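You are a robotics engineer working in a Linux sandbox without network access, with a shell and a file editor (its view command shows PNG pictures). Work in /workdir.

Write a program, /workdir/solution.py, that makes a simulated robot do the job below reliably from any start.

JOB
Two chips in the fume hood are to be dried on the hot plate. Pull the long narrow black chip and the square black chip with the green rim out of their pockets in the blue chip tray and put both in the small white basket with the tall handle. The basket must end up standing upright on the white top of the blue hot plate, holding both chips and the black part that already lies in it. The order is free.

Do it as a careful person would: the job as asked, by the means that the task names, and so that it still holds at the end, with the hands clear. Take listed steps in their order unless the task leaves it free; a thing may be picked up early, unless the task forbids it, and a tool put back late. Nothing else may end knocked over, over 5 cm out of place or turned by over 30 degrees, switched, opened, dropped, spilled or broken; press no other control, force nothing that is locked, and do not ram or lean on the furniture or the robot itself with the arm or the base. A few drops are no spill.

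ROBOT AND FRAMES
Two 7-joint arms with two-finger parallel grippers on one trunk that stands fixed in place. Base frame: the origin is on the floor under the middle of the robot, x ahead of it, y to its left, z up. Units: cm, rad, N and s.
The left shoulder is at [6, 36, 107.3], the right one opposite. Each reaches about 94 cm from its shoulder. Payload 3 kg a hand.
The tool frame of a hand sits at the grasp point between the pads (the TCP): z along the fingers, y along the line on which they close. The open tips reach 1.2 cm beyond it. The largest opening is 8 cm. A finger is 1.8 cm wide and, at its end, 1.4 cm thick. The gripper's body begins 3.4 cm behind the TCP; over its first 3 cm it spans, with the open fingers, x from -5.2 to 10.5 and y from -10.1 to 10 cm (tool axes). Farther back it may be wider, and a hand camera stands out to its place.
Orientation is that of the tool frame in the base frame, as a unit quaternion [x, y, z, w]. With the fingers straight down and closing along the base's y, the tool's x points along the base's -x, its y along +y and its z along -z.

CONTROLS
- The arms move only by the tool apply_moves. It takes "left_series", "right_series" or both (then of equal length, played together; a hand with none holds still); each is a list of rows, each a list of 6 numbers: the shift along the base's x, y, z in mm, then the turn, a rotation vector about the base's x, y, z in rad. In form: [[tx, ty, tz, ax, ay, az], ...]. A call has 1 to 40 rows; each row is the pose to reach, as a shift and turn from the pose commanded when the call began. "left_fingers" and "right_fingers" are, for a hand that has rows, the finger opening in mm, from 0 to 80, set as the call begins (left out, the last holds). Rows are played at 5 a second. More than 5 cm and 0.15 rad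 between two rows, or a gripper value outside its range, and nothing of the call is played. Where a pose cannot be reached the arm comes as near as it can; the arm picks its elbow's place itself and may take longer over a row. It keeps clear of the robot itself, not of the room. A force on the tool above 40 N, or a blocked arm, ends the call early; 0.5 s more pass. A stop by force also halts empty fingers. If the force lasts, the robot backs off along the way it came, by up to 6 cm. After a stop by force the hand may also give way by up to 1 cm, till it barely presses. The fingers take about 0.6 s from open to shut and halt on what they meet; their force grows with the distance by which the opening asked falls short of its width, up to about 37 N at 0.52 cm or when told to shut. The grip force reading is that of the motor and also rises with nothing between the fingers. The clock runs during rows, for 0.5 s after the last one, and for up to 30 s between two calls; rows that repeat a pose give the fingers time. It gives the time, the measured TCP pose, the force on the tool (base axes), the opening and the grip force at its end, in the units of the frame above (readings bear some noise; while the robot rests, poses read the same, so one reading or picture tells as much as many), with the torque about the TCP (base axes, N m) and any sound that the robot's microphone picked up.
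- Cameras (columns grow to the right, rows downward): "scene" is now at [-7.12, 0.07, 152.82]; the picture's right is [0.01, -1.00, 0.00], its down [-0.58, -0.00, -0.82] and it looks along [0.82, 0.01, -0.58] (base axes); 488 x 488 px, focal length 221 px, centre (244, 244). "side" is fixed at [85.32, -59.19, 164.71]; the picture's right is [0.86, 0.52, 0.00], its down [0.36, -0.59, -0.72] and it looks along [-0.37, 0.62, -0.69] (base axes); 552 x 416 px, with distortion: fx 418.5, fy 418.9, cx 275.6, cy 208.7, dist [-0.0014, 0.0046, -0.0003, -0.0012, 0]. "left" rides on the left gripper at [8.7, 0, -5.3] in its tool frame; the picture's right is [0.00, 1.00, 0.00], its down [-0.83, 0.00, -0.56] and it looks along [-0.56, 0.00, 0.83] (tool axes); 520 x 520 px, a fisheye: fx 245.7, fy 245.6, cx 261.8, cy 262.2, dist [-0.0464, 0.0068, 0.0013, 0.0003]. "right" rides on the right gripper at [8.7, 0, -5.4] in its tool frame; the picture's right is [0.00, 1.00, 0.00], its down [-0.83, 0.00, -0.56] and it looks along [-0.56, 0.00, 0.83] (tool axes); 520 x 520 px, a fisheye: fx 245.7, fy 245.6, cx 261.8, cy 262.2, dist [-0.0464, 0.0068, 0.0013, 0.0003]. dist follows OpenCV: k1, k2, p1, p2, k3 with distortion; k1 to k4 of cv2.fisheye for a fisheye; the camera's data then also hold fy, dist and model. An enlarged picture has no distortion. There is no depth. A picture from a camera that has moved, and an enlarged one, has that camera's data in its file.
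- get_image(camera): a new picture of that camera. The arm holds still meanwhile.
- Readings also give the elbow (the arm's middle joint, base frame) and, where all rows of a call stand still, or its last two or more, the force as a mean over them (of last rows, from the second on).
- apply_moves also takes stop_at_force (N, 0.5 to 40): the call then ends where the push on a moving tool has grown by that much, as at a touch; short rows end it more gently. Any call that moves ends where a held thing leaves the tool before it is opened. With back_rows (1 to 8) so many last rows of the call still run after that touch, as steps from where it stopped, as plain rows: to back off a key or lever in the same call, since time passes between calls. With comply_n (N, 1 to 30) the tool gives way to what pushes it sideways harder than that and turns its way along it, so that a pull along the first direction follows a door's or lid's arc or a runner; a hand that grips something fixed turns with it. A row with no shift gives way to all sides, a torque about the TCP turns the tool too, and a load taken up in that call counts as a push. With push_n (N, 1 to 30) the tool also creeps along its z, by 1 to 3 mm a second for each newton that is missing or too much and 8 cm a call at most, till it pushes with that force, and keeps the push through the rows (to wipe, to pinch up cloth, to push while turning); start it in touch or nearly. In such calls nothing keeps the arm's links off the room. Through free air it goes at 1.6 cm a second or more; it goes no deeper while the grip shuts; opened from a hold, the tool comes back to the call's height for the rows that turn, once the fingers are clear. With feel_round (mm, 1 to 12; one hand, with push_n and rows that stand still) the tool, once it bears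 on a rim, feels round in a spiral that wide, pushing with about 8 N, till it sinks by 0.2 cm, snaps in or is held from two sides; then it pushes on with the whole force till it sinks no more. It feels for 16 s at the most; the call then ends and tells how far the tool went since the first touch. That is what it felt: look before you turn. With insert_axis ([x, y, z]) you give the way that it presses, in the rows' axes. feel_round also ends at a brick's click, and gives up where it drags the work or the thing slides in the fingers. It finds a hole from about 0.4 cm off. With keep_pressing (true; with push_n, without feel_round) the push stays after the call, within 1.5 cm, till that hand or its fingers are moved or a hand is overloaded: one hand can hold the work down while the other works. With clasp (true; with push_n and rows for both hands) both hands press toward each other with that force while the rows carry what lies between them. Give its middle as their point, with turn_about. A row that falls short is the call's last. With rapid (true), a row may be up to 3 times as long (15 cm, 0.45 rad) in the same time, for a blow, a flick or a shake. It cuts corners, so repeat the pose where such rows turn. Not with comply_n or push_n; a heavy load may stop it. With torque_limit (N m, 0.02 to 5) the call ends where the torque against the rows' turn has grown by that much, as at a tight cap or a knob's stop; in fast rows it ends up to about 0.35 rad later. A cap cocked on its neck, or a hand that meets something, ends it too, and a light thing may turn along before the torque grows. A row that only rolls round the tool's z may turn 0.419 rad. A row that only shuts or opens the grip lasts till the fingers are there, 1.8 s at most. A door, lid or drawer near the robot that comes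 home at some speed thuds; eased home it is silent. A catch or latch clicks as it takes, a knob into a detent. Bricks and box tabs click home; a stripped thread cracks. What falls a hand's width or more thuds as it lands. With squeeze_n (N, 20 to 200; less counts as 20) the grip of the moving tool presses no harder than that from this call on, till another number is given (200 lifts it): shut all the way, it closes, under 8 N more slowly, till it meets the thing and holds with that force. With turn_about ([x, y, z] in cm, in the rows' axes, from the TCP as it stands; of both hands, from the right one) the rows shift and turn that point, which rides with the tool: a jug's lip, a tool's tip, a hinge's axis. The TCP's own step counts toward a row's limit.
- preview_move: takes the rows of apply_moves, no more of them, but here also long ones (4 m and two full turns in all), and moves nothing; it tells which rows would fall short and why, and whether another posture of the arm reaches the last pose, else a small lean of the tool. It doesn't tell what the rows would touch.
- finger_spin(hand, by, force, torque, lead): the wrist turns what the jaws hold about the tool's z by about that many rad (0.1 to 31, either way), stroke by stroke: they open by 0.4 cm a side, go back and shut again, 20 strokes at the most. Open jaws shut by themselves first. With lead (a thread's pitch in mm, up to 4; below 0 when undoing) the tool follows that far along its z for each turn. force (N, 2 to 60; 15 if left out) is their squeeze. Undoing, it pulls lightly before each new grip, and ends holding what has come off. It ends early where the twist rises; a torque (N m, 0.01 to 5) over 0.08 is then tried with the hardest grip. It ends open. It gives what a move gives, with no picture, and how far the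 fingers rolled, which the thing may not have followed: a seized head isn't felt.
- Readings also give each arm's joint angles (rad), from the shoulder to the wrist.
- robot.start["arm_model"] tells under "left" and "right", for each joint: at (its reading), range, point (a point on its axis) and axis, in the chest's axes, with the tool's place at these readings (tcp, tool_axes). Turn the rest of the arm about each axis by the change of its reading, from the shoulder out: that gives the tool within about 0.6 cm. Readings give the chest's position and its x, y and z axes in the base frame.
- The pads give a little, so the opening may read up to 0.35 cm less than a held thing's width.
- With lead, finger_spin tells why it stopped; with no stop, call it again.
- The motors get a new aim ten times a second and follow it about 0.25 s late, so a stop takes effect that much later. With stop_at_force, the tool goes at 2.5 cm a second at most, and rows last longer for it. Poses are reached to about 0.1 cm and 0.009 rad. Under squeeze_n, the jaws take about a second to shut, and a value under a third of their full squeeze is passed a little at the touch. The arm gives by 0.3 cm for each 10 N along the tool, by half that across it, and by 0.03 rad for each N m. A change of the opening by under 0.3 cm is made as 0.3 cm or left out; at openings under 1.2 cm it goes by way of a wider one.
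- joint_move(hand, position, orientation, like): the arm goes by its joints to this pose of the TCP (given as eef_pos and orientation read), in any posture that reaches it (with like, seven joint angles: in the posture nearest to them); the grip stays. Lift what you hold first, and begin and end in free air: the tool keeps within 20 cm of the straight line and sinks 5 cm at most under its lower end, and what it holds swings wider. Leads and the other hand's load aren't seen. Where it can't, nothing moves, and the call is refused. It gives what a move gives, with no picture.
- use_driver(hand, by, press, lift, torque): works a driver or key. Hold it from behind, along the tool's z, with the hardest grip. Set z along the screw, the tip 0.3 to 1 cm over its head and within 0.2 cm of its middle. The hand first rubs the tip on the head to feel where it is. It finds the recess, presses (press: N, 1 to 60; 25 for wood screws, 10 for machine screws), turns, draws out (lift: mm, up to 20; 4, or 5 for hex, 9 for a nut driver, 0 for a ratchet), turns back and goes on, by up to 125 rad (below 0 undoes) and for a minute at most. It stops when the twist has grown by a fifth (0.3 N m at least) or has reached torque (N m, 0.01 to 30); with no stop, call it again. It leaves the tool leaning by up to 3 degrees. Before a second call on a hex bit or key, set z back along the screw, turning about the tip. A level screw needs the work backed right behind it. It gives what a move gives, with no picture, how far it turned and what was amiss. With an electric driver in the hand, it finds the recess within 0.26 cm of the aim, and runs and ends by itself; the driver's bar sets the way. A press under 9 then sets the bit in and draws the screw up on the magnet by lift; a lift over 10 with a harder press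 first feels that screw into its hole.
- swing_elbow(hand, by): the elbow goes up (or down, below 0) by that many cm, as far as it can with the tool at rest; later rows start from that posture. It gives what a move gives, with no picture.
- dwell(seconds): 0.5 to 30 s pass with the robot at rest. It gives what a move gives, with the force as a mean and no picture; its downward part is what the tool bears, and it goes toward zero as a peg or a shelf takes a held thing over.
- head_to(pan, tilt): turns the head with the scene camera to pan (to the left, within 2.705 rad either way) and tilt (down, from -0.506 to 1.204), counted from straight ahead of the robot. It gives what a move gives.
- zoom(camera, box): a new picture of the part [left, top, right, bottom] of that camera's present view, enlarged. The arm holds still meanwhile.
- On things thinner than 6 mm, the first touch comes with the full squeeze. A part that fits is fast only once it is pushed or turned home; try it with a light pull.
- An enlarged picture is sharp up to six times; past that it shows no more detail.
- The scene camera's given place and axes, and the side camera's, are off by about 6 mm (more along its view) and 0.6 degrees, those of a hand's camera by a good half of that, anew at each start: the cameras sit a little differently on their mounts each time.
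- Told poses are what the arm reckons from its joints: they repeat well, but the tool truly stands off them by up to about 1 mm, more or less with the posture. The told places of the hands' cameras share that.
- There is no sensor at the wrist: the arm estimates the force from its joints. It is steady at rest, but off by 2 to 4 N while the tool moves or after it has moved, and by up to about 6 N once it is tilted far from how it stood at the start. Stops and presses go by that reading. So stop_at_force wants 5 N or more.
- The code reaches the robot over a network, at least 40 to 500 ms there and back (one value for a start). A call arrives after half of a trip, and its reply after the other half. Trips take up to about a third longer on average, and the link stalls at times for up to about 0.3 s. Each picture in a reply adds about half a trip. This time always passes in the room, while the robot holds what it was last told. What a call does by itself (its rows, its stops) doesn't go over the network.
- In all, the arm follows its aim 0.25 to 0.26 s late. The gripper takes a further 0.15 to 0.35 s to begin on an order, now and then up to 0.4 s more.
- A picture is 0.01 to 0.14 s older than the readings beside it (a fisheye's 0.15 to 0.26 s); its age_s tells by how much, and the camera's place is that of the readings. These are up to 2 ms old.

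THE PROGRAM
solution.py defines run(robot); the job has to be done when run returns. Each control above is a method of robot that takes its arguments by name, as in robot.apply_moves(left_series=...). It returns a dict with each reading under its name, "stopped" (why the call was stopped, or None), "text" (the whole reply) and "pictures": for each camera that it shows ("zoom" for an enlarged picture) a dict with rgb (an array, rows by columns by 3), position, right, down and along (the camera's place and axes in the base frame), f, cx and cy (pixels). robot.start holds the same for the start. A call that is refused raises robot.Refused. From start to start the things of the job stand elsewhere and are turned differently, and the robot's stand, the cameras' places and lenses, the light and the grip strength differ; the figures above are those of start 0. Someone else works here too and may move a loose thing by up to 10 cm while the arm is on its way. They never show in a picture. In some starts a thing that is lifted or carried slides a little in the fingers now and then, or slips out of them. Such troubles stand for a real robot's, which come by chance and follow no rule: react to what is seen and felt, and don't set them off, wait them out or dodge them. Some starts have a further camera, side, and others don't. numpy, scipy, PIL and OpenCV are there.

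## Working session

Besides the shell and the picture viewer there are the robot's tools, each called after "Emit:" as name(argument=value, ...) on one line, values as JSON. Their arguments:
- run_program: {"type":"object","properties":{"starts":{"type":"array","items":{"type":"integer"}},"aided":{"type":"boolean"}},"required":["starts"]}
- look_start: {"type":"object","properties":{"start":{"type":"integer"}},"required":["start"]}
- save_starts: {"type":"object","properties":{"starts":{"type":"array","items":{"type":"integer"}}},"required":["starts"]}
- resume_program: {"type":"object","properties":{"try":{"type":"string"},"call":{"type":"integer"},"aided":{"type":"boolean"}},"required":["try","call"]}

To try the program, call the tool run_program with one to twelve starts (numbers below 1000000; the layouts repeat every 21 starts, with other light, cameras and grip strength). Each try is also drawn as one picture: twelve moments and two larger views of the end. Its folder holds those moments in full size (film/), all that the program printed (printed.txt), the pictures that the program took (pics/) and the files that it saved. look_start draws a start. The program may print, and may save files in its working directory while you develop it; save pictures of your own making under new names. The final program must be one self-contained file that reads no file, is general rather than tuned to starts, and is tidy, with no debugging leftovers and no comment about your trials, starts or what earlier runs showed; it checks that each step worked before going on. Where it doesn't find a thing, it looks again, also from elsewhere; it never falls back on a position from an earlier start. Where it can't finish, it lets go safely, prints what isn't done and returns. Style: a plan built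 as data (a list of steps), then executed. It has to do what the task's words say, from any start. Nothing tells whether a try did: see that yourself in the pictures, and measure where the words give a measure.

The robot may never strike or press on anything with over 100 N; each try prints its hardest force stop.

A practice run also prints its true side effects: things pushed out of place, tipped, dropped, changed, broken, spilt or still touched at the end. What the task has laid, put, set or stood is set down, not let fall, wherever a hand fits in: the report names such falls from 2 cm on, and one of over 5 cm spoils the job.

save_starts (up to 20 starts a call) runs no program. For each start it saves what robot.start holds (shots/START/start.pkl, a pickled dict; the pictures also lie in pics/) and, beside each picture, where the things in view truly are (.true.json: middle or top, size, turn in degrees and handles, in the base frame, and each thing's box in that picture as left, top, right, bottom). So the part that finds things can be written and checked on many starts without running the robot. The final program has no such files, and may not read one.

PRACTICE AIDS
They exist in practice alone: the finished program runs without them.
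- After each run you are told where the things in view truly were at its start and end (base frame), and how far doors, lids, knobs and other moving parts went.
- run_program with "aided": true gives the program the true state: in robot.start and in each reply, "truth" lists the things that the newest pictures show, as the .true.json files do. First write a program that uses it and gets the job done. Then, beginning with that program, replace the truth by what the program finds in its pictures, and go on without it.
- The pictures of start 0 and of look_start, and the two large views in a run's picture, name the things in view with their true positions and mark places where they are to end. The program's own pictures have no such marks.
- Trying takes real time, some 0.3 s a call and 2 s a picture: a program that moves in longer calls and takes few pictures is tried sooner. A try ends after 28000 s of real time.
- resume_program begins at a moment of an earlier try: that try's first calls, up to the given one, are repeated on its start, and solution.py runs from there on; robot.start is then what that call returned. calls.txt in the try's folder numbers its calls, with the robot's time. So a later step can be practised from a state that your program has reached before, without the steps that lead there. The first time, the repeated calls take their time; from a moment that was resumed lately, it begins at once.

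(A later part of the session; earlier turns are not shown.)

```bash
cd /workdir && ls && wc -l src/*.py solution.py && cat build.py && cat dev/harness.py
```

```text
build.py
dev
feas.py
feas2.py
kin0.py
kin1.py
lib0.py
m2.py
meas.py
mkexp.py
opt.py
opt2.py
opt3.py
pics
runs
sheet.py
shots
solution.py
src
start0
tools.py
   104 src/a_head.py
   177 src/b_arm.py
   151 src/c_motion.py
   182 src/d_vision.py
    96 src/e_scene.py
   201 src/f_plan.py
   147 src/g_eyes.py
   289 src/h_job.py
  1411 solution.py
  2758 total
import sys,glob
s=''.join(open(f).read() for f in sorted(glob.glob('/workdir/src/*.py')))
if len(sys.argv)>1: s+=open('/workdir/dev/harness.py').read().replace('@TRUTH@',str(sys.argv[1]=='truth'))
open('/workdir/solution.py','w').write(s); compile(s,'solution.py','exec'); print(len(s.split('\n')),'lines')


# ================= practice-only harness
import json as _json, pickle as _pickle, time as _time
USE_TRUTH = @TRUTH@
_N = {BASKET: 'dipping basket', SQUARE: 'ball grid chip', LONG: 'long chip', PLATE: 'blue hot plate top'}
_T, _LOG, _CNT, _LAST = {}, [], [0], {}
_out = open('dev.log', 'w')
np.set_printoptions(precision=2, suppress=True, linewidth=200)
def _say(*a): print(*a, file=_out, flush=True)
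_print = print
def print(*a, **k):
    if not str(a[0]).startswith('Step'): _print(*a, **k)
    if 'file' not in k: _say('##', *a)
def _dump(): _pickle.dump(_LOG[-1], open('p%03d.pkl' % _LOG[-1]['n'], 'wb'))
_call = Link.call
def _note(reply):
    for t in reply.get('truth') or []:
        old = _T.get(t['name']); _T[t['name']] = t
        if t['name'] in ('dipping basket', 'ball grid chip', 'long chip', 'chip tray', 'power module') and (old is None or old['centre'] != t['centre'] or old['yaw'] != t['yaw']):
            _say('      truth', t['name'], t['centre'], t['yaw'], 'tilt', t['tilt'])
def _wrapped(self, control, **a):
    if not _CNT[0]: _note(self.robot.start); _pickle.dump(dict(self.robot.start), open('start.pkl', 'wb'))
    _CNT[0] += 1
    r = _call(self, control, **a); _note(r)
    hand = a.get('hand') or next((h for h in HANDS if h + '_series' in a), None)
    if hand:
        _say('  %d %s %s t=%.1f' % (_CNT[0], control[:5], hand[0], r['time']), r[hand + '_eef_pos'], 'F', r[hand + '_wrist_force'], 'w', r[hand + '_gripper_width'], 'g', r[hand + '_grasp_force'],
             {k: v for k, v in a.items() if k in ('stop_at_force', hand + '_fingers')} or '', r['stopped'] or '', [l for l in r['text'].split('\n') if 'sound' in l or 'short' in l or 'heard' in l] or '')
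    if r.get('pictures'):
        _LOG.append(dict(n=_CNT[0], control=control, args=a, pics=r['pictures'], seen=[t['name'] for t in r.get('truth') or []], truth=dict(_T), reading={k: v for k, v in self.reading.items() if k not in ('pictures', 'truth', 'text', 'arm_model')}))
        _dump()
    return r
Link.call = _wrapped
def _true_stand(name, z):
    t = _T.get(_N[name])
    if t is None: return None
    c = np.array([*t.get('centre', t.get('top'))[:2], z, t['yaw']], float)
    if name == BASKET: c[:3] -= yawed(c[3]) @ [0.1, 0, 0]
    return c
_measure = HandCamera.measure
def _m(self, name, stand, scene, *a, **k):
    found = _measure(self, name, stand, scene, *a, **k); true = _true_stand(name, stand[2])
    _LOG[-1].update(measure=name, expected=stand, found=found, stands=dict(scene.stands), extra=a, true=true); _dump()
    err = None if found is None or true is None else np.array([*(found - true)[:2], wrap(found[3] - true[3], SHAPES[name].period)])
    _say('    measure', self.arm.hand, name, 'found', found, 'ERR', err)
    return true if USE_TRUTH and true is not None else found
HandCamera.measure = _m
_survey = HeadCamera.survey
def _s(self):
    sc = _survey(self)
    _say('    survey', {n[:4]: (v[[0, 1, 2, 3]].round(1).tolist(), None if n not in _N or _true_stand(n, 0) is None else (v - _true_stand(n, 0))[:2].round(1).tolist() + [round(wrap(v[3] - _true_stand(n, 0)[3], 360 if n == BASKET else SHAPES[n].period))]) for n, v in sc.stands.items()})
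    return sc
HeadCamera.survey = _s
_begin = Job.begin
def _b(self, route):
    if route is not None: _say('    route', route.hand, route.choice, 'margin %.2f' % route.margin, route.joints, 'cpu %.0f' % _time.process_time())
    return _begin(self, route)
Job.begin = _b
_find = find
def find(view, name, low, high, z, leniency=1.0):
    found = _find(view, name, low, high, z, leniency)
    _say('      find', name, 'fish' if view.picture.get('model') == 'fisheye' else 'zoom', 'span %.0f' % (high[0] - low[0]), 'score %.2f' % SHAPES[name].search(view, low, high, z, 2)[0][0], 'no' if found is None else found)
    return found
```

```bash
cd /workdir && cat src/a_head.py src/b_arm.py src/c_motion.py
```

```text
"""Put the two chips into the dipping basket and stand the basket on the hot plate.

The basket is first stood where a hand can reach into it past its handle, then the
chips are laid in, and then it is carried onto the plate.  The head camera finds the
things, and a hand's camera measures each of them again just before it is touched.

Lengths are in cm and angles in degrees.  A thing's stand is (x, y, z, yaw), with z at
its underside; the basket's yaw points at its handle.  A hand's pose is (x, y, z,
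heading, tilt): with tilt 0 the fingers point straight down and close across the
heading, and a tilt swings their tips towards the heading.
"""
import itertools
from collections import Counter
from contextlib import suppress
from dataclasses import dataclass, field, replace
from typing import Callable

import cv2
import numpy as np
from scipy import ndimage, optimize
from scipy.spatial.transform import Rotation

HANDS = ("left", "right")
BASKET, SQUARE, LONG, PLATE, TRAY = "basket", "square chip", "long chip", "hot plate", "tray"

BENCH_Z = 87.5
PLATE_Z = 97.0
SASH_Z = 142.0
POCKET_Z = BENCH_Z + 0.4
RIB_Z = BENCH_Z + 0.7
LEVELS = {BASKET: BENCH_Z, SQUARE: POCKET_Z, LONG: POCKET_Z}
RIM_HEIGHT = 3.0
TAB = np.array([3.25, 0.0, 13.9])      # where the basket's handle is gripped
TIP = 1.23                             # the finger tips lie this far beyond the TCP
PAD_CORNER = (0.87, 0.0, TIP)          # the lowest point of a tilted finger, in tool axes
CAMERA = (8.7, 0.0, -5.3)              # a hand's camera, in tool axes

UP = np.array([0.0, 0.0, 1.0])
FINGERS_DOWN = np.diag([-1.0, 1.0, -1.0])


class Setback(Exception):
    """A step went wrong in a way that calls for a new look and a new attempt."""


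# ---------------------------------------------------------------- geometry

def turn(axis, angle):
    """Rotation matrices about unit axes (..., 3) by angles (...) in rad."""
    axis, angle = np.asarray(axis, float), np.asarray(angle, float)[..., None, None]
    cross = np.cross(np.eye(3), axis[..., None, :])
    return np.eye(3) + np.sin(angle) * cross + (1 - np.cos(angle)) * cross @ cross


def yawed(degrees):
    return turn(UP, np.radians(degrees))


def wrap(degrees, period=360.0):
    return (degrees + period / 2) % period - period / 2


def apart(a, b):
    """The distance of two points or stands, seen from above."""
    return float(np.hypot(a[0] - b[0], a[1] - b[1]))


def placed(stands, points):
    """Points (m, 3) of a thing in the base frame, for stands (..., 4)."""
    stands = np.asarray(stands, float)
    return stands[..., None, :3] + np.asarray(points, float) @ yawed(-stands[..., 3])


def corners(low, high):
    return np.array(list(itertools.product(*zip(low, high))), float)


def tool_axes(pose):
    pose = np.asarray(pose, float)
    return yawed(pose[..., 3]) @ turn([0, -1, 0], np.radians(pose[..., 4])) @ FINGERS_DOWN


def make_pose(point, heading, tilt=0.0, tool_point=(0, 0, 0)):
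    """The pose that brings tool_point (tool axes) to point."""
    pose = np.array([*point[:3], heading, tilt], float)
    pose[:3] -= tool_axes(pose) @ np.asarray(tool_point, float)
    return pose


def shifted(pose, up=0.0, back=0.0, ahead=0.0):
    """The pose raised, drawn back along the fingers, and moved along its heading."""
    heading, tilt = np.radians(pose[3:])
    ahead, up = ahead - back * np.sin(tilt), up + back * np.cos(tilt)
    return pose + np.array([ahead * np.cos(heading), ahead * np.sin(heading), up, 0, 0])


def at_height(pose, z):
    return shifted(pose, up=z - pose[2])


def box_distance(points, low, high):
    """Signed distance of points (..., 3) from an axis-aligned box."""
    over = np.maximum(np.subtract(low, points), np.subtract(points, high))
    return np.linalg.norm(np.maximum(over, 0), axis=-1) + np.minimum(over.max(-1), 0)

# ---------------------------------------------------------------- the arm as a model

# Balls (x, y, z, radius) in tool axes that cover the hand, its cameras and the wrist.
HAND_BALLS = np.array(
    [(0, y, -5.2, 2.1) for y in np.linspace(-8.4, 8.4, 9)]
    + [(0, y, -8.6, 2.6) for y in np.linspace(-8.0, 8.0, 7)]
    + [(-3.9, 0, -5.5, 1.9), (-3.9, 0, -7.4, 1.9), (4.0, 0, -8.6, 1.2), (6.3, 0, -7.6, 1.2),
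       (9.1, 0, -6.5, 2.2), (0, 6.5, -13, 2.6), (0, -6.5, -13, 2.6)]
    + [(0, 0, z, 4.6) for z in (-14, -18, -22, -25.5)]
    + [(0, y, z, 1.1) for y in (-3.2, 3.2) for z in (0.1, -2.0)])


class ArmModel:
    """Kinematics for many postures at once; follows rows as the controller does."""

    def __init__(self, hand, reading):
        model = reading["arm_model"][hand]
        chest = np.array(reading["chest position"], float)
        self.side = 1.0 if hand == "left" else -1.0
        self.at, self.range = np.array(model["at"]), np.array(model["range"])
        self.points = np.array(model["point"]) + chest
        self.axes = np.array(model["axis"])
        self.axes /= np.linalg.norm(self.axes, axis=1, keepdims=True)
        self.tcp = np.array(model["tcp"]) + chest
        self.tool = Rotation.from_matrix(np.array(model["tool_axes"]).T).as_matrix()
        self.shoulder = self.points[0]

    def forward(self, joints):
        """Joint points and axes, TCP and tool axes for joints (n, 7)."""
        turns = turn(self.axes, joints - self.at)
        rotation, shift = np.tile(np.eye(3), (len(joints), 1, 1)), np.zeros((len(joints), 3))
        points, axes = [], []
        for i, (point, axis) in enumerate(zip(self.points, self.axes)):
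            points.append(rotation @ point + shift)
            axes.append(rotation @ axis)
            rotation = rotation @ turns[:, i]
            shift = points[-1] - rotation @ point
        return np.stack(points, 1), np.stack(axes, 1), rotation @ self.tcp + shift, rotation @ self.tool

    def solve(self, joints, poses, rounds=3):
        """Least-motion steps towards poses; gives the joints and the miss (cm)."""
        wanted = tool_axes(poses)
        for _ in range(rounds):
            points, axes, tcp, tool = self.forward(joints)
            twist = np.cross(tool, wanted, axis=1).sum(2) / 2
            error = np.hstack([(poses[:, :3] - tcp) / 100, twist])
            jacobian = np.concatenate([np.cross(axes, tcp[:, None] - points) / 100, axes], 2)
            square = jacobian.transpose(0, 2, 1) @ jacobian + 2e-5 * np.eye(6)
            step = (jacobian @ np.linalg.solve(square, error[..., None]))[..., 0]
            joints = joints + step * (0.35 / np.maximum(np.abs(step).max(1, keepdims=True), 0.35))
        return joints, 100 * np.linalg.norm(error, axis=1)

    def balls(self, joints):
        """Centres (n, m, 3) and radii (m) of balls that cover the arm and the hand."""
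        points, axes, tcp, tool = self.forward(joints)
        elbow, wrist = points[:, 3], points[:, 4]
        forearm, bulge = -self.side * axes[:, 4], -self.side * axes[:, 5]
        arm = [(points[:, 2], 6.5), (elbow + 5 * axes[:, 3], 6.5), (elbow - 5 * axes[:, 3], 6.5)]
        arm += [(wrist - back * forearm, 6.0) for back in range(0, 33, 4)]
        arm += [(wrist - back * forearm + out * bulge, 5.2) for back, out in ((0, 7.5), (6, 7), (12, 5), (18, 3))]
        hand = tcp[:, None] + HAND_BALLS[:, :3] @ tool.transpose(0, 2, 1)
        centres = np.concatenate([np.stack([c for c, _ in arm], 1), hand], 1)
        return centres, np.concatenate([[r for _, r in arm], HAND_BALLS[:, 3]])

    def margins(self, joints, obstacles):
        """The room that postures leave to the joints' limits and to each obstacle: 1 is ample, 0 too little."""
        centres, radii = self.balls(joints)
        to_limits = np.minimum(joints - self.range[:, 0], self.range[:, 1] - joints).min(1)
        ease = (np.minimum(to_limits, joints[:, 3] - 0.6) - 0.08) / 0.25
        return np.minimum(np.stack([ease] + [box.clearance(centres, radii) for box in obstacles], 1), 1)

    def guesses(self, poses):
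        """Rough postures (n, 6, 7) for poses (n, 5), with the elbow swung in and out."""
        bearing = -self.side * np.arctan2(poses[:, 1] - self.shoulder[1], poses[:, 0] - self.shoulder[0])
        roll = bearing + self.side * np.radians(wrap(poses[:, 3]))
        swing = np.linspace(-0.7, 1.3, 6)
        columns = (bearing[:, None] - 0.8 * swing, 0.3 + 0.3 * np.abs(swing), swing, 1.8, -0.4 * swing, 0.9,
                   roll[:, None])
        return np.stack(np.broadcast_arrays(*columns), -1)

    def follow(self, joints, paths, obstacles):
        """The margins of paths (n, k, 5) driven from joints; obstacles[i] holds for leg i."""
        joints, margin = np.array(joints, float), np.ones(len(paths))
        for leg, boxes in enumerate(obstacles):
            start, way = paths[:, leg], paths[:, leg + 1] - paths[:, leg]
            counts = np.maximum(np.abs(way[:, :3]).max(1) / 3, np.abs(way[:, 3:]).max(1) / 10).astype(int) + 1
            for i in range(1, counts.max() + 1):
                on = np.flatnonzero((margin > 0) & (counts >= i))
                if len(on):
                    joints[on], miss = self.solve(joints[on], start[on] + way[on] * i / counts[on, None])
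                    room = np.where(miss < 0.5, self.margins(joints[on], boxes).min(1), -1)
                    margin[on] = np.minimum(margin[on], room)
        return margin

    def enter(self, paths, obstacles):
        """For each path, the best posture to begin it in, and its margin from there."""
        firsts, which = np.unique(paths[:, 0], axis=0, return_inverse=True)
        guesses = self.guesses(firsts)
        count = guesses.shape[1]
        joints, miss = self.solve(guesses.reshape(-1, 7), np.repeat(firsts, count, 0), 12)
        margin = np.where(miss < 0.1, self.margins(joints, obstacles[0]).min(1), -1)
        margin = margin.reshape(-1, count)[which.ravel()]
        joints = joints.reshape(-1, count, 7)[which.ravel()]
        path, guess = np.nonzero(margin > 0)
        if len(path):
            driven = self.follow(joints[path, guess], paths[path], obstacles)
            margin[path, guess] = np.minimum(margin[path, guess], driven)
        best = (margin - 0.02 * np.abs(np.arange(count) - 2)).argmax(1)
        return joints[np.arange(len(paths)), best], margin[np.arange(len(paths)), best]

    def passage(self, start, goal, obstacles, random):
        """A free way by the joints, as postures at short intervals, or None.  The straight way
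        is bent away from the obstacles; near its ends it may be as tight as they are."""
        coarse, fine = (np.maximum(1 - np.abs(np.linspace(0, 5, n)[:, None] - np.arange(6)), 0) for n in (41, 161))
        lacking = np.maximum(0.3 - self.margins(np.array([start, goal]), obstacles), 0)

        def cost(inner):
            way = np.vstack([start, inner.reshape(-1, 7), goal])
            nudged = (coarse @ way)[:, None] + 0.004 * np.eye(8, 7)
            margins = self.margins(nudged.reshape(-1, 7), obstacles).reshape(len(coarse), 8, -1)
            tightness = (np.maximum(0.8 - margins - (coarse[:, [0, -1]] @ lacking)[:, None], 0) ** 2).sum(2)
            slope, hops = coarse.T @ (tightness[:, :7] - tightness[:, 7:]) / 0.004, np.diff(way, axis=0)
            return tightness[:, 7].sum() + (hops ** 2).sum(), (slope[1:-1] - 2 * np.diff(hops, axis=0)).ravel()

        best, widest = None, 0.0
        for spread in (0.0, 0.3, 0.3, 0.5, 0.5, 0.7, 0.7):
            way = np.linspace(start, goal, 6)
            bent = (way[1:-1] + spread * random.normal(size=7)).ravel()
            way[1:-1].flat = optimize.minimize(cost, bent, jac=True, method="L-BFGS-B", options={"maxfun": 80}).x
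            margin = (self.margins(fine @ way, obstacles) + fine[:, [0, -1]] @ lacking).min()
            if margin > widest:
                best, widest = way, margin
            if widest > 0.28 - spread / 4:
                break
        if best is None:
            return None
        return [posture for a, b in itertools.pairwise(best)
                for posture in np.linspace(a, b, int(np.abs(b - a).max() / 0.8) + 2)[1:]]


class Obstacle:
    """Something to be missed by least cm, and better by ample cm."""
    least, ample = 0.0, 2.0

    def distance(self, points):
        raise NotImplementedError

    def clearance(self, centres, radii):
        return ((self.distance(centres) - radii).min(1) - self.least) / (self.ample - self.least)


@dataclass
class Box(Obstacle):
    low: tuple
    high: tuple
    least: float = 1.0
    ample: float = 4.0
    stand: tuple = (0.0, 0.0, 0.0, 0.0)

    def distance(self, points):
        return box_distance((points - self.stand[:3]) @ yawed(self.stand[3]), self.low, self.high)


class Clutter(Obstacle):
    """Things as tall as glassware on the marked cells of a grid on the bench."""

    def __init__(self, marked, origin, step):
        self.origin, self.step, self.top = np.array(origin[:2]), step, BENCH_Z + 14
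        self.gaps = ndimage.distance_transform_edt(~marked) * step if marked.any() else np.full(marked.shape, 99.0)

    def distance(self, points):
        cells = (points[..., :2] - self.origin) / self.step
        nearest = np.clip(cells, 0, np.array(self.gaps.shape) - 1)
        beyond = np.linalg.norm(cells - nearest, axis=-1) * self.step
        level = np.hypot(ndimage.map_coordinates(self.gaps, np.moveaxis(nearest, -1, 0), order=1), beyond)
        return np.hypot(level, np.maximum(points[..., 2] - self.top, 0))


# ---------------------------------------------------------------- moving an arm

class Link:
    """The robot, with its newest readings."""

    def __init__(self, robot):
        self.robot, self.reading = robot, dict(robot.start)

    def call(self, control, **arguments):
        try:
            reply = getattr(self.robot, control)(**arguments)
        except self.robot.Refused as refusal:
            raise Setback(f"{control} was refused: {refusal}") from refusal
        self.reading.update(reply)
        return reply


class Arm:
    """One arm.  Each move is reckoned from the measured pose, so no error adds up."""

    def __init__(self, link, hand):
        self.link, self.hand = link, hand
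        self.model = ArmModel(hand, link.reading)
        self.random = np.random.default_rng(0)
        self.heading = 0.0
        self.give = 0.0         # how far the commanded pose lies below a hand that bears down
        self.trail = []         # the poses reached since the last travel
        self.gripped_at = 0     # which of them the fingers were shut in
        self.rest_pose = np.array([22, 42 * self.model.side, 114, 0, 0])
        self.rest_joints = self.model.solve(np.array([[0, -1, 0, 2.7, 0, 1.8, 0.0]]), self.rest_pose[None], 20)[0][0]

    def read(self, name):
        return np.array(self.link.reading[f"{self.hand}_{name}"], float)

    @property
    def axes(self):
        return Rotation.from_quat(self.read("orientation")).as_matrix()

    @property
    def pose(self):
        _, across, along = self.axes.T
        heading = self.heading + wrap(np.degrees(np.arctan2(-across[0], across[1])) - self.heading)
        tilt = np.degrees(np.arctan2(along @ yawed(heading)[:, 0], -along[2]))
        return np.array([*self.read("eef_pos"), heading, tilt])

    @property
    def opening(self):
        return float(self.read("gripper_width"))

    @property
    def holding(self):
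        return self.opening > 0.5 and self.read("grasp_force") > 8

    @property
    def resting(self):
        return np.linalg.norm(self.pose[:3] - self.rest_pose[:3]) < 1.5

    def play(self, rows, opening=None, **options):
        """Plays rows; gives why they were stopped, or None."""
        options[f"{self.hand}_series"] = np.asarray(rows, float).tolist()
        if opening is not None:
            options[f"{self.hand}_fingers"] = 10.0 * opening
        stopped = self.link.call("apply_moves", **options)["stopped"]
        if stopped:
            self.give = 0.0
        return stopped

    def glide(self, goal, stride, **options):
        """Goes straight towards a pose; gives why it was stopped, or None."""
        start = shifted(self.pose, up=-self.give)
        way = goal - start
        count = int(max(np.linalg.norm(way[:3]) / stride, np.abs(way[3:]).sum() / min(2.5 * stride + 1, 7))) + 1
        poses = np.linspace(start, goal, count + 1)[1:]
        for part in np.array_split(poses, max(count // 39, int(np.abs(way[3:]).sum() // 120)) + 1):
            turns = Rotation.from_matrix(tool_axes(part) @ self.axes.T).as_rotvec()
            rows = np.hstack([10 * (part[:, :3] - self.read("eef_pos") + self.give * UP), turns])
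            self.give = 0.0
            stopped = self.play([*rows, rows[-1]], **options)
            self.heading = part[-1, 3]
            if stopped:
                return stopped
        return None

    def move(self, goal, stride=2.5, **options):
        stopped = self.glide(goal, stride, **options)
        miss = self.pose - goal
        if stopped or np.linalg.norm(miss[:3]) > 0.8 or np.abs(miss[3:]).max() > 4:
            raise Setback(f"the {self.hand} hand did not get through: {stopped or 'it fell short'}")
        self.trail.append(goal)

    def touch_down(self, low, beyond, press=0.0):
        """Sinks to a pose, and further by beyond at most, till the hand lags behind its aim.
        It then bears down by press cm of the arm's give.  Tells whether it touched."""
        self.glide(shifted(low, up=0.6), 0.5, stop_at_force=8)
        start, sunk = self.pose[2], 0.0
        while start - sunk > low[2] - beyond:
            if self.play(np.outer([0.5, 1, 1], [0, 0, -2, 0, 0, 0])):
                return True
            sunk += 0.2
            lag = sunk - (start - self.pose[2])
            if lag > 0.11:
                self.give = max(press, 0)
                self.play(np.outer([0.5, 1, 1], [0, 0, 10 * (lag - press), 0, 0, 0]))
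                return True
        return False

    def open(self, opening):
        self.play(np.zeros((3, 6)), opening)

    def grip(self, force):
        self.play(np.zeros((6, 6)), 0.0, squeeze_n=force)
        self.gripped_at = len(self.trail)
        self.trail.append(self.pose)

    def let_go(self):
        """Takes what the hand holds back the way it came, sets it down, and lifts the hand clear."""
        if self.holding:
            origin, *way = self.trail[self.gripped_at:] or [self.pose]
            for pose in reversed(way):
                self.glide(pose, 1.5)
            if way:
                self.touch_down(origin, 0.5)
            self.open(min(self.opening + 1, 8))
        for first in self.trail[:1]:
            pose = self.pose
            if pose[2] < first[2] - 1 and (pose[2] < BENCH_Z + 9 or apart(pose, first) < 8):
                self.glide(at_height(pose, first[2]), 1.2)

    def travel(self, joints, pose, obstacles):
        """Goes by the joints, round the obstacles, to a pose in the given posture."""
        way = self.model.passage(self.read("joint angles"), joints, obstacles, self.random)
        if way is None:
            raise Setback(f"the {self.hand} arm finds no free way")
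        self.trail = []
        _, _, positions, axes = self.model.forward(np.array(way))
        positions[-1], axes[-1] = pose[:3], tool_axes(pose)
        for posture, position, orientation in zip(way, positions, Rotation.from_matrix(axes).as_quat()):
            stopped = self.link.call("joint_move", hand=self.hand, position=position.tolist(),
                                     orientation=orientation.tolist(), like=posture.tolist())["stopped"]
            if stopped:
                raise Setback(f"the {self.hand} arm was stopped on its way: {stopped}")
        self.heading, self.trail = pose[3], [pose]

    def back_out(self):
        """Draws the hand straight back from the hood and on to its rest."""
        pose = self.pose
        pose[:2] = self.rest_pose[0] + 2, pose[1] + 0.3 * (self.rest_pose[1] - pose[1])
        self.glide(pose, 3)
        self.glide(self.rest_pose, 3.5)
```

```bash
cd /workdir && cat src/d_vision.py src/e_scene.py src/f_plan.py
```

```text
# ---------------------------------------------------------------- pictures

def ramp(values, zero, one):
    return np.clip((values - zero) / (one - zero), 0, 1)


def blur(image, sigma):
    return cv2.GaussianBlur(image, (0, 0), sigma)


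def grid(low, high, step, z):
    """Points (rows along x, columns along y, 3) of a level rectangle."""
    x, y = np.meshgrid(np.arange(low[0], high[0], step), np.arange(low[1], high[1], step), indexing="ij")
    return np.stack([x, y, np.full_like(x, z)], -1)


class View:
    """A picture that is read at points in space, in colours relative to the bench's."""

    def __init__(self, picture, shift=(0, 0, 0), twist=(0, 0, 0)):
        self.picture = picture
        self.position = np.array(picture["position"], float) + shift
        self.axes = Rotation.from_rotvec(twist).apply([picture["right"], picture["down"], picture["along"]])
        self.rgb = np.array(picture["rgb"], np.float32)
        if picture.get("model") == "fisheye":
            rows, columns = np.indices(self.rgb.shape[:2])
            self.rgb[np.hypot(columns - picture["cx"], rows - picture["cy"]) > 0.47 * len(rows)] = np.nan
        self.features = {}

    def project(self, points):
        camera = self.picture
        local = (np.asarray(points, float) - self.position) @ self.axes.T
        depth = np.maximum(local[..., 2], 1e-3)
        if camera.get("model") == "fisheye":
            radius = np.maximum(np.hypot(local[..., 0], local[..., 1]), 1e-6)
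            angle = np.arctan2(radius, depth)
            scale = angle * np.polyval([*camera["dist"][::-1], 1], angle ** 2) / radius
        else:
            scale = 1 / depth
        focal = np.array([camera["f"], camera.get("fy", camera["f"])])
        return local[..., :2] * scale[..., None] * focal + [camera["cx"], camera["cy"]]

    def sample(self, image, points):
        """The image's values at points (n, m, 3); NaN where it shows nothing of them."""
        pixels = np.clip(self.project(points), -9, 9999).astype(np.float32)
        return cv2.remap(image, pixels, None, cv2.INTER_LINEAR, borderValue=(np.nan,) * 4)

    def read(self, feature, points):
        return self.sample(self.features[feature], points)

    def hide(self, points, border=2):
        """Blanks the convex thing with these corners."""
        hull = cv2.convexHull(np.clip(self.project(points), -9999, 9999).astype(np.int32))
        mask = cv2.fillConvexPoly(np.zeros(self.rgb.shape[:2], np.uint8), hull, 1)
        mask = cv2.polylines(mask, [hull], True, 1, 2 * border + 1) > 0
        for image in (self.rgb, *self.features.values()):
            image[mask] = np.nan

    def bench_colour(self, low, high):
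        """The colour of the yellowest bright share of what shows in this part of the bench."""
        colours = self.sample(self.rgb, grid(low, high, 0.5, BENCH_Z)).reshape(-1, 3)
        colours = colours[np.nan_to_num(colours[:, 1]) > 70]
        if len(colours) < 200:
            raise Setback("the picture shows too little of the bench")
        tint = colours[:, 2] / (colours[:, 0] + colours[:, 1])
        return np.median(colours[tint < np.percentile(tint, 20) * 1.12], 0)

    def balance(self, bench_colour):
        """Works out the features by which things are told from the bench."""
        red, green, blue = np.moveaxis(np.log((self.rgb + 8) / (bench_colour + 8)), 2, 0)
        bluish = blur(blue - (red + green) / 2, 0.7)
        self.features = {
            "bluish": bluish,
            "edgy": np.sqrt(blur((blur(red, 0.8) - blur(red, 2.0)) ** 2, 2.0)),
            "blue": ramp(bluish, 0.45, 0.8),
            "light": ramp(blue, -0.3, 0.6),
            "dark": ramp(np.maximum(red, blue), -0.4, -1.0),
            "green": ramp(blur(green - np.maximum(red, blue), 0.7), 0.0, 0.25),
            "white": ramp(bluish, 0.08, 0.17) * ramp(bluish, 0.7, 0.5) * ramp(red, -0.7, -0.4),
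        }
        return self


# ---------------------------------------------------------------- finding things

def outline(length, width, z):
    """Points round a level rectangle."""
    spacing = (length + width) / 24
    xs = np.linspace(-length / 2, length / 2, round(length / spacing) + 1)
    ys = np.linspace(-width / 2, width / 2, round(width / spacing) + 1)
    return np.array([(x, y, z) for x in xs for y in ys if x in (xs[0], xs[-1]) or y in (ys[0], ys[-1])])


def outlines(length, width, z, offsets):
    return np.concatenate([outline(length + 2 * offset, width + 2 * offset, z) for offset in offsets])


@dataclass
class Shape:
    """How a thing looks: each part adds the weighted mean of a feature at its points."""
    parts: list
    period: float
    step: float
    certain: float

    def score(self, view, stands):
        total = np.zeros(len(stands))
        for feature, weight, points in self.parts:
            values = view.read(feature, placed(stands, points))
            seen = np.isfinite(values)
            total += weight * np.nansum(values, 1) / np.maximum(seen.sum(1), 1)
            total -= np.maximum(0.7 - seen.mean(1), 0) * 3
        return total

    def refine(self, view, stand):
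        moves = np.array(list(itertools.product((-1, 0, 1), (-1, 0, 1), (0,), (-1, 0, 1))))
        for size in (1, 1, 1, 0.5, 0.5, 0.25, 0.25, 0.12):
            stands = stand + moves * size * [self.step, self.step, 0, 3]
            scores = self.score(view, stands)
            stand = stands[scores.argmax()]
        return scores.max(), stand

    def search(self, view, low, high, z, count=3):
        """The best (score, stand) on the level z within a rectangle, best first."""
        reach = max(np.linalg.norm(points[:, :2], axis=1).max() for _, _, points in self.parts)
        pad = int(reach / self.step) + 1
        floor = grid(np.subtract(low[:2], pad * self.step), np.add(high[:2], pad * self.step), self.step, z)
        yaws = np.arange(0, self.period, 7.5)
        maps = np.zeros((len(yaws), *floor.shape[:2]), np.float32)
        for feature, level in {(feature, points[0, 2]) for feature, _, points in self.parts}:
            plane = view.read(feature, floor + level * UP)
            plane = blur(np.nan_to_num(plane), 0.8)
            for total, yaw in zip(maps, yaws):
                kernel = np.zeros((2 * pad + 1, 2 * pad + 1), np.float32)
                for _, weight, points in (p for p in self.parts if (p[0], p[2][0, 2]) == (feature, level)):
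                    cells = np.round(points @ yawed(-yaw) / self.step).astype(int) + pad
                    np.add.at(kernel, (cells[:, 0], cells[:, 1]), weight / len(points))
                total += cv2.filter2D(plane, -1, kernel)
        floor, maps = floor[pad:-pad, pad:-pad], maps[:, pad:-pad, pad:-pad]
        best, found = maps.max(0), []
        for _ in range(count):
            i, j = np.unravel_index(best.argmax(), best.shape)
            found.append(self.refine(view, np.array([*floor[i, j], yaws[maps[:, i, j].argmax()]])))
            best[np.linalg.norm(floor - floor[i, j], axis=2) < reach] = -9
        return sorted(found, key=lambda entry: -entry[0])


SHAPES = {
    PLATE: Shape([("white", 1, outlines(18.6, 18.6, 0, (-0.5, -1.2, -2.5))),
                  ("white", -1, outlines(18.6, 18.6, 0, (0.5, 1.2, 2.0)))], 90, 0.4, 0.5),
    BASKET: Shape([("light", 1, outline(6.7, 6.7, RIM_HEIGHT)),
                   ("light", -1, outlines(6.7, 6.7, RIM_HEIGHT, (-0.45, 0.45))),
                   ("white", 0.2, outline(6.7, 6.7, RIM_HEIGHT)),
                   ("dark", 0.2, outlines(2.4, 2.4, 2.0, (0, -0.6)))], 90, 0.2, 0.45),
    TRAY: Shape([("blue", 1, outlines(11, 16, 0.5, (-0.4, -1.2, -3.0))),
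                 ("blue", -1, outlines(11, 16, 0.5, (0.5, 1.2)))], 180, 0.4, 0.45),
    SQUARE: Shape([("dark", 1, outlines(3.35, 3.35, 0.25, (-0.15, -0.4, -0.9))),
                   ("dark", -1, outlines(3.35, 3.35, 0.25, (0.15, 0.4))),
                   ("dark", -0.6, outline(5.5, 5.5, 0.25)),
                   ("green", 0.5, outline(3.1, 3.1, 0.25))], 90, 0.15, 0.75),
    LONG: Shape([("dark", 1, outlines(3.7, 1.4, 0.6, (-0.1, -0.3, -0.5))),
                 ("dark", -0.7, outlines(3.7, 1.4, 0.6, (0.2, 0.45, 0.7))),
                 ("dark", -0.7, outline(6.0, 4.0, 0.6)),
                 ("dark", -0.4, corners((-2.4, -0.3, 0.6), (2.4, 0.3, 0.6)))], 180, 0.15, 0.5),
}


def handle_side(view, stand):
    """The basket's stand with its yaw at the side over which the handle shows."""
    stands = stand + np.outer([0, 90, 180, 270], [0, 0, 0, 1])
    stick = placed(stands, [(TAB[0], 0, z) for z in np.arange(5.0, 15.1, 0.5)])
    across = np.cross(stick - view.position, UP)
    across *= np.where(stick[..., 2:] - stand[2] > 12.2, 1.7, 0.8) / np.linalg.norm(across, axis=2, keepdims=True)
    contrast = 0
    for feature, weight in (("bluish", 2), ("light", 1)):
        middle, left, right = (view.read(feature, stick + side * across) for side in (0, 1, -1))
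        ridge = np.maximum(np.minimum(middle - left, middle - right), np.minimum(left - middle, right - middle) / 2)
        contrast = contrast + weight * np.nan_to_num(np.clip(ridge, 0, 0.2)).mean(1)
    stands[:, 3] = wrap(stands[:, 3])
    return stands[contrast.argmax()]


# ---------------------------------------------------------------- what stands where

BODIES = {      # boxes (low, high) round each thing's stand
    BASKET: [((-3.5, -3.5, 0), (3.5, 3.5, 3.7)), ((2.8, -1.2, 0), (3.7, 1.2, 15.5))],
    PLATE: [((-14, -10, BENCH_Z - PLATE_Z), (10, 10, 0))],
    TRAY: [((-5.5, -8, 0), (5.5, 8, 0.7))],
    SQUARE: [((-1.75, -1.75, 0), (1.75, 1.75, 0.4))],
    LONG: [((-1.85, -0.7, 0), (1.85, 0.7, 1.0))],
}


@dataclass
class Scene:
    """The bench's corners, the things that were found, and whatever else stands there."""
    near: np.ndarray
    far: np.ndarray
    stands: dict = field(default_factory=dict)
    clutter: Clutter = None
    doubt: float = 0.0      # how far off all these places may be

    @property
    def loose_chips(self):
        return [name for name in (SQUARE, LONG) if name in self.stands]

    def stand(self, name):
        if name not in self.stands:
            raise Setback(f"the {name} is not to be seen")
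        return self.stands[name]

    def with_stand(self, name, stand):
        return replace(self, stands={**self.stands, name: np.asarray(stand, float)})

    def boxes(self, names, least=0.3, ample=2.5):
        return [Box(*box, least + self.doubt, ample + self.doubt, self.stands[name])
                for name in names if name in self.stands for box in BODIES[name]]

    def covers(self, name, point, grow=0.0):
        """Whether the point lies above or below the thing."""
        return any(box.distance(np.array([*point[:2], box.stand[2]])) <= grow for box in self.boxes([name]))

    def standing(self):
        """The tall things on the bench, but for the basket."""
        return self.boxes([PLATE]) + [self.clutter]

    def lying(self):
        return self.boxes([TRAY, SQUARE, LONG], 0, 0.6)

    def room(self, side):
        """The hood with what stands in it, the robot's body and its other, resting arm."""
        front, right, left, big = self.near[0], self.near[1], self.far[1], 500
        other = sorted((-26 * side, -big * side))
        return self.standing() + [
            Box((front - 4.5 - self.doubt, -big, SASH_Z), (front + 6.5 + self.doubt, big, big)),
            Box((front - 6, -big, 0), (big, big, BENCH_Z), -0.3, 0.1),
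            Box((front - 7, left, 0), (big, big, big), 0, 2),
            Box((front - 7, -big, 0), (big, right, big), 0, 2),
            Box((-22, -11, 0), (2, 11, 165), 0, 2),
            Box((-8, -46, 0), (14, 46, 112), 0, 4),
            Box((-40, other[0], 0), (30, other[1], 150), 0, 2)]

    def room_for_travel(self, side):
        """The same with the basket, and with wider berths for moves by the joints."""
        above_bench = Box((self.near[0] - 8, -500, 0), (500, 500, BENCH_Z), 5, 9)
        return self.room(side) + self.boxes([BASKET, PLATE], 2, 6) + [above_bench]


def hide_thing(view, name, stand, grow=0.0, border=1):
    for low, high in BODIES[name]:
        view.hide(placed(stand, corners(np.subtract(low, grow), np.add(high, grow))), border)


def bench_corners(view):
    """The near right and far left corners of the largest even, bench-coloured stretch."""
    floor = grid((20, -110), (135, 90), 0.5, BENCH_Z)
    bluish = blur(np.nan_to_num(view.read("bluish", floor), nan=1), 1.0)
    plain = ndimage.binary_opening((bluish < 0.14) & (np.hypot(*np.gradient(bluish)) < 0.012), iterations=2)
    labels, count = ndimage.label(plain)
    if count == 0:
        raise Setback("the bench is not to be seen")
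    points = floor[labels == np.bincount(labels[plain]).argmax()][:, :2]
    return np.percentile(points, 0.3, axis=0) - 1.5, np.percentile(points, 99.7, axis=0) + 1.5


def find_clutter(view, scene):
    """All else on the bench that shows edges and is no stain."""
    for name, stand in scene.stands.items():
        hide_thing(view, name, stand, 0.5, 5)
    step = 0.4
    floor = grid(scene.near + 5, scene.far - 6, step, BENCH_Z)
    stains = ndimage.binary_dilation(view.read("bluish", floor) < -0.07, iterations=2)
    edges = ndimage.binary_opening((view.read("edgy", floor) > 0.016) & ~stains, iterations=3)
    labels, count = ndimage.label(ndimage.binary_closing(edges, np.ones((3, 3)), 3))
    large = (np.bincount(labels.ravel()) * step ** 2 > 25) & (np.arange(count + 1) > 0)
    return Clutter(ndimage.binary_opening(large[labels], iterations=5), floor[0, 0], step)


# ---------------------------------------------------------------- choosing how to move

LAY_TILT = 40.0
PINCH_TILT = 25.0
PROP_SHIFT = 1.7       # brings the square chip's end, but not its middle, over its pocket's wall


@dataclass
class ChipGrip:
    """How a chip is held.  It is taken off centre, so that it juts out downwards when
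    the hand is tilted and reaches deeper into the basket than the fingers do."""
    width: float
    jutting: float
    opening: float
    lay_height: float
    headings: tuple


GRIPS = {SQUARE: ChipGrip(3.45, 1.15, 4.6, 3.3, (0, 90, 180, 270)),
         LONG: ChipGrip(1.4, 0.6, 3.0, 3.2, (0, 180))}


@dataclass
class Route:
    """A choice that works: the hand, the posture to begin in, the poses, and how good it is."""
    hand: str
    joints: np.ndarray
    choice: tuple
    path: np.ndarray
    margin: float


def pinch_path(chip, heading):
    """Hover, and the pads' corners level with the chip's underside."""
    pinch = make_pose(chip, heading, PINCH_TILT, PAD_CORNER)
    return [shifted(pinch, up=2), pinch]


def pick_path(name, chip, heading):
    """Hover, finger tips level with the chip's underside, lifted."""
    grip = make_pose(chip, heading, 0, (GRIPS[name].jutting, 0, TIP))
    return [shifted(grip, up=2), grip, shifted(grip, up=5)]


def lay_path(name, basket, heading):
    """Look, hover, chip inside the basket, hover, look."""
    grip = GRIPS[name]
    inside = make_pose(basket[:3] + grip.lay_height * UP, heading, LAY_TILT, (grip.jutting, 0, TIP))
    look = shifted(make_pose(basket, heading, 25), up=15, ahead=-4)
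    return [look, shifted(inside, up=4), inside, shifted(inside, up=4), look]


def load_path(name, chip, basket, grip_turn, lay_turn, over):
    """The chip's whole trip; over tells whether it passes above the basket's handle."""
    heading = wrap(chip[3] + grip_turn)
    picking = pick_path(name, chip, heading)
    look = shifted(picking[1], up=9, ahead=4)
    if name == SQUARE:
        picking = pinch_path(chip, heading) + [shifted(pose, ahead=PROP_SHIFT) for pose in picking]
    laying = lay_path(name, basket, wrap(basket[3] + lay_turn))
    level = basket[2] + (19.5 if over else 12)
    return [look, *picking, at_height(picking[-1], level), at_height(laying[0], max(level, laying[0][2])), *laying]


def carry_path(basket, goal, side, tilt, heading_turn):
    """Look, near, grip, lifted, on the way, raised, above the goal, set down, off, clear."""
    grip = make_pose(placed(basket, [TAB])[0], wrap(basket[3] + side), tilt)
    end = make_pose(placed(goal, [TAB])[0], grip[3] + heading_turn, tilt)
    low, high = grip[2] + 2.5, max(grip[2], end[2]) + 2.5
    length = max(apart(basket, goal), 1)
    rising = np.clip(1 - 26 / length, 0, 1) if goal[2] > basket[2] + 1 else 1
    between = grip + rising * (end - grip)
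    clear = 4.5 + tilt / 14
    return [shifted(grip, up=clear, ahead=-3), shifted(grip, back=3.5), grip, at_height(grip, low),
            at_height(between, low), at_height(between, high), at_height(end, high), end,
            shifted(end, back=3.5), shifted(end, up=clear, ahead=-3)]


class Planner:
    """Tries choices on the arm models and gives the best that keeps clear of everything."""

    def __init__(self, models):
        self.models = models
        self.failed = []    # routes that went wrong; others are preferred to their like

    def best(self, scene, choices, paths, legs, costs, limits=1.0):
        """legs[i] lists what leg i must miss besides the room."""
        paths, found, top = np.array(paths), None, -np.inf
        for hand, model in self.models.items():
            room = scene.room(model.side)
            joints, margins = model.enter(paths, [room + extra for extra in legs])
            margins = np.minimum(margins, limits)
            values = np.where(margins > 0, margins - costs, -np.inf)
            values -= 0.002 * np.linalg.norm(paths[:, 0, :3] - model.shoulder, axis=1)
            for route in self.failed:
                values -= 0.3 * (route.hand == hand) * (np.linalg.norm(joints - route.joints, axis=1) < 0.6)
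            i = values.argmax()
            if values[i] > top:
                found, top = Route(hand, joints[i], choices[i], paths[i], margins[i]), values[i]
        return found

    def load(self, scene, name):
        """The best route for a chip into the basket, or None."""
        chip, basket = scene.stand(name), scene.stand(BASKET)
        choices = list(itertools.product(GRIPS[name].headings, (0, -20, 20, -40, 40), (False, True)))
        paths = np.array([load_path(name, chip, basket, *choice) for choice in choices])
        costs = np.array([(lay / 60) ** 2 + 0.1 * over for _, lay, over in choices])
        costs += np.abs(paths[:, 0, 3] - paths[:, -1, 3]) / 1000
        legs = [scene.boxes([BASKET])] * (paths.shape[1] - 5) + [scene.lying()] * 4
        return self.best(scene, choices, paths, legs, costs)

    def carry(self, scene, goals, goal_costs):
        """The best route for the basket to one of these stands, or None."""
        basket = scene.stands[BASKET]
        choices, costs = [], []
        for (goal, cost), side, tilt in itertools.product(zip(goals, goal_costs), (0, 90, 180, 270), (0, 20, 35, 50)):
            heading = wrap(basket[3] + side)
            swing = wrap(goal[3] + side) - heading
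            choices.append((goal, side, tilt, swing))
            costs.append(cost + abs(swing) / 900 + abs(tilt - 20) / 300 + 0.05 * (side % 180 == 0))
        paths = np.array([carry_path(basket, *choice) for choice in choices])
        part = np.linspace(0, 1, 16)[:, None]
        tabs = np.concatenate([paths[:, i, None] + part * (paths[:, i + 1] - paths[:, i])[:, None] for i in (3, 5)], 1)
        middles = tabs[..., :3] - yawed(basket[3] + tabs[..., 3] - paths[:, 2, None, 3]) @ TAB
        from_plate = np.where(middles[..., 2] > PLATE_Z + 1, 9, scene.boxes([PLATE])[0].distance(middles) - 5)
        from_clutter = scene.clutter.distance(middles)
        from_clutter -= np.minimum(from_clutter[:, :1] - 1.5, 5)
        limits = np.minimum(from_plate, from_clutter).min(1) / 1.5
        return self.best(scene, choices, paths, [scene.lying()] * 9, np.array(costs), limits)

    def inspect(self, scene, point):
        """The best route to a pose from which a hand's camera sees a point steeply and from close by."""
        choices = list(itertools.product((0, -40, 40), (0, 20, 40), (10, 30), (17, 23, 30)))
        paths, costs = [], []
        for heading, tilt, slant, distance in choices:
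            eye = shifted(make_pose(point, heading, tilt + slant), back=distance)
            paths.append([make_pose(eye, heading, tilt, CAMERA)] * 2)
            costs.append((tilt + slant) / 80 + distance / 30 + abs(heading) / 400)
        return self.best(scene, choices, paths, [scene.boxes([BASKET], 1, 4)], np.array(costs))

    def deliver(self, scene):
        """The best route for the basket onto the hot plate, or None."""
        plate, basket = scene.stand(PLATE), scene.stand(BASKET)
        goals = [np.array([*plate[:3], basket[3] + swing]) for swing in range(-90, 91, 30)]
        route = self.carry(scene, goals, np.zeros(len(goals)))
        if route is None or route.margin < 0.3:
            nearer = [goal - [2, 0, 0, 0] for goal in goals]
            route = self.carry(scene, goals + nearer, np.repeat([0, 0.1], len(goals)))
        return route

    def readiness(self, scene):
        """The margin with which the rest of the job can be done from where the basket stands."""
        margin = 1.0
        for name in scene.loose_chips:
            route = self.load(scene, name)
            if route is None:
                return 0.0
            margin = min(margin, route.margin)
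        route = self.deliver(scene)
        return min(margin, max(route.margin if route else 0, 0.1 if scene.loose_chips else 0))

    @staticmethod
    def free_spots(scene, count):
        """Places for the basket on the bare bench, the handiest first."""
        spots = grid(scene.near + 9, np.minimum(scene.far - 9, (88, np.inf)), 2, BENCH_Z).reshape(-1, 3)
        spots = spots[np.min([box.distance(spots) for box in scene.standing()], 0) > 13]
        spots = spots[np.min([box.distance(spots) for box in scene.lying()] + [spots[:, 2]], 0) > 7.5]
        wanted = [scene.stands[name][:3] for name in scene.loose_chips + [PLATE]]
        effort = np.mean([np.linalg.norm(spots - point, axis=1) for point in wanted], 0) + 0.5 * spots[:, 0]
        chosen = []
        for spot in spots[effort.argsort()]:
            if len(chosen) < count and all(apart(spot, other) > 7 for other in chosen):
                chosen.append(spot)
        return chosen

    def restand(self, scene, least):
        """A route that stands the basket readier than least, else one that turns it
        some way towards that; None if there is neither."""
        found, fallback = None, None
        for spot in self.free_spots(scene, 6):
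            shoulders = [model.shoulder for model in self.models.values()]
            away = spot - min(shoulders, key=lambda shoulder: apart(shoulder, spot))
            facing = np.degrees(np.arctan2(away[1], away[0])) / 2
            for turns in ((0, -20, 20), (-40, 40), (-60, 60), (-90, 90, -120, 120, 150, -150)):
                goals = [np.array([*spot, facing + off]) for off in turns]
                route = self.carry(scene, goals, np.abs(turns) / 200)
                if route is None:
                    continue
                worth = route.margin - abs(wrap(route.choice[0][3] - facing)) / 60
                if fallback is None or worth > fallback[0]:
                    fallback = worth, route
                margin = min(route.margin, self.readiness(scene.with_stand(BASKET, route.choice[0])))
                if margin > least:
                    found, least = route, margin
                if margin > 0.5:
                    return found
                if route.margin > 0.5:
                    break
        return found or (fallback[1] if fallback and least <= 0 else None)
```

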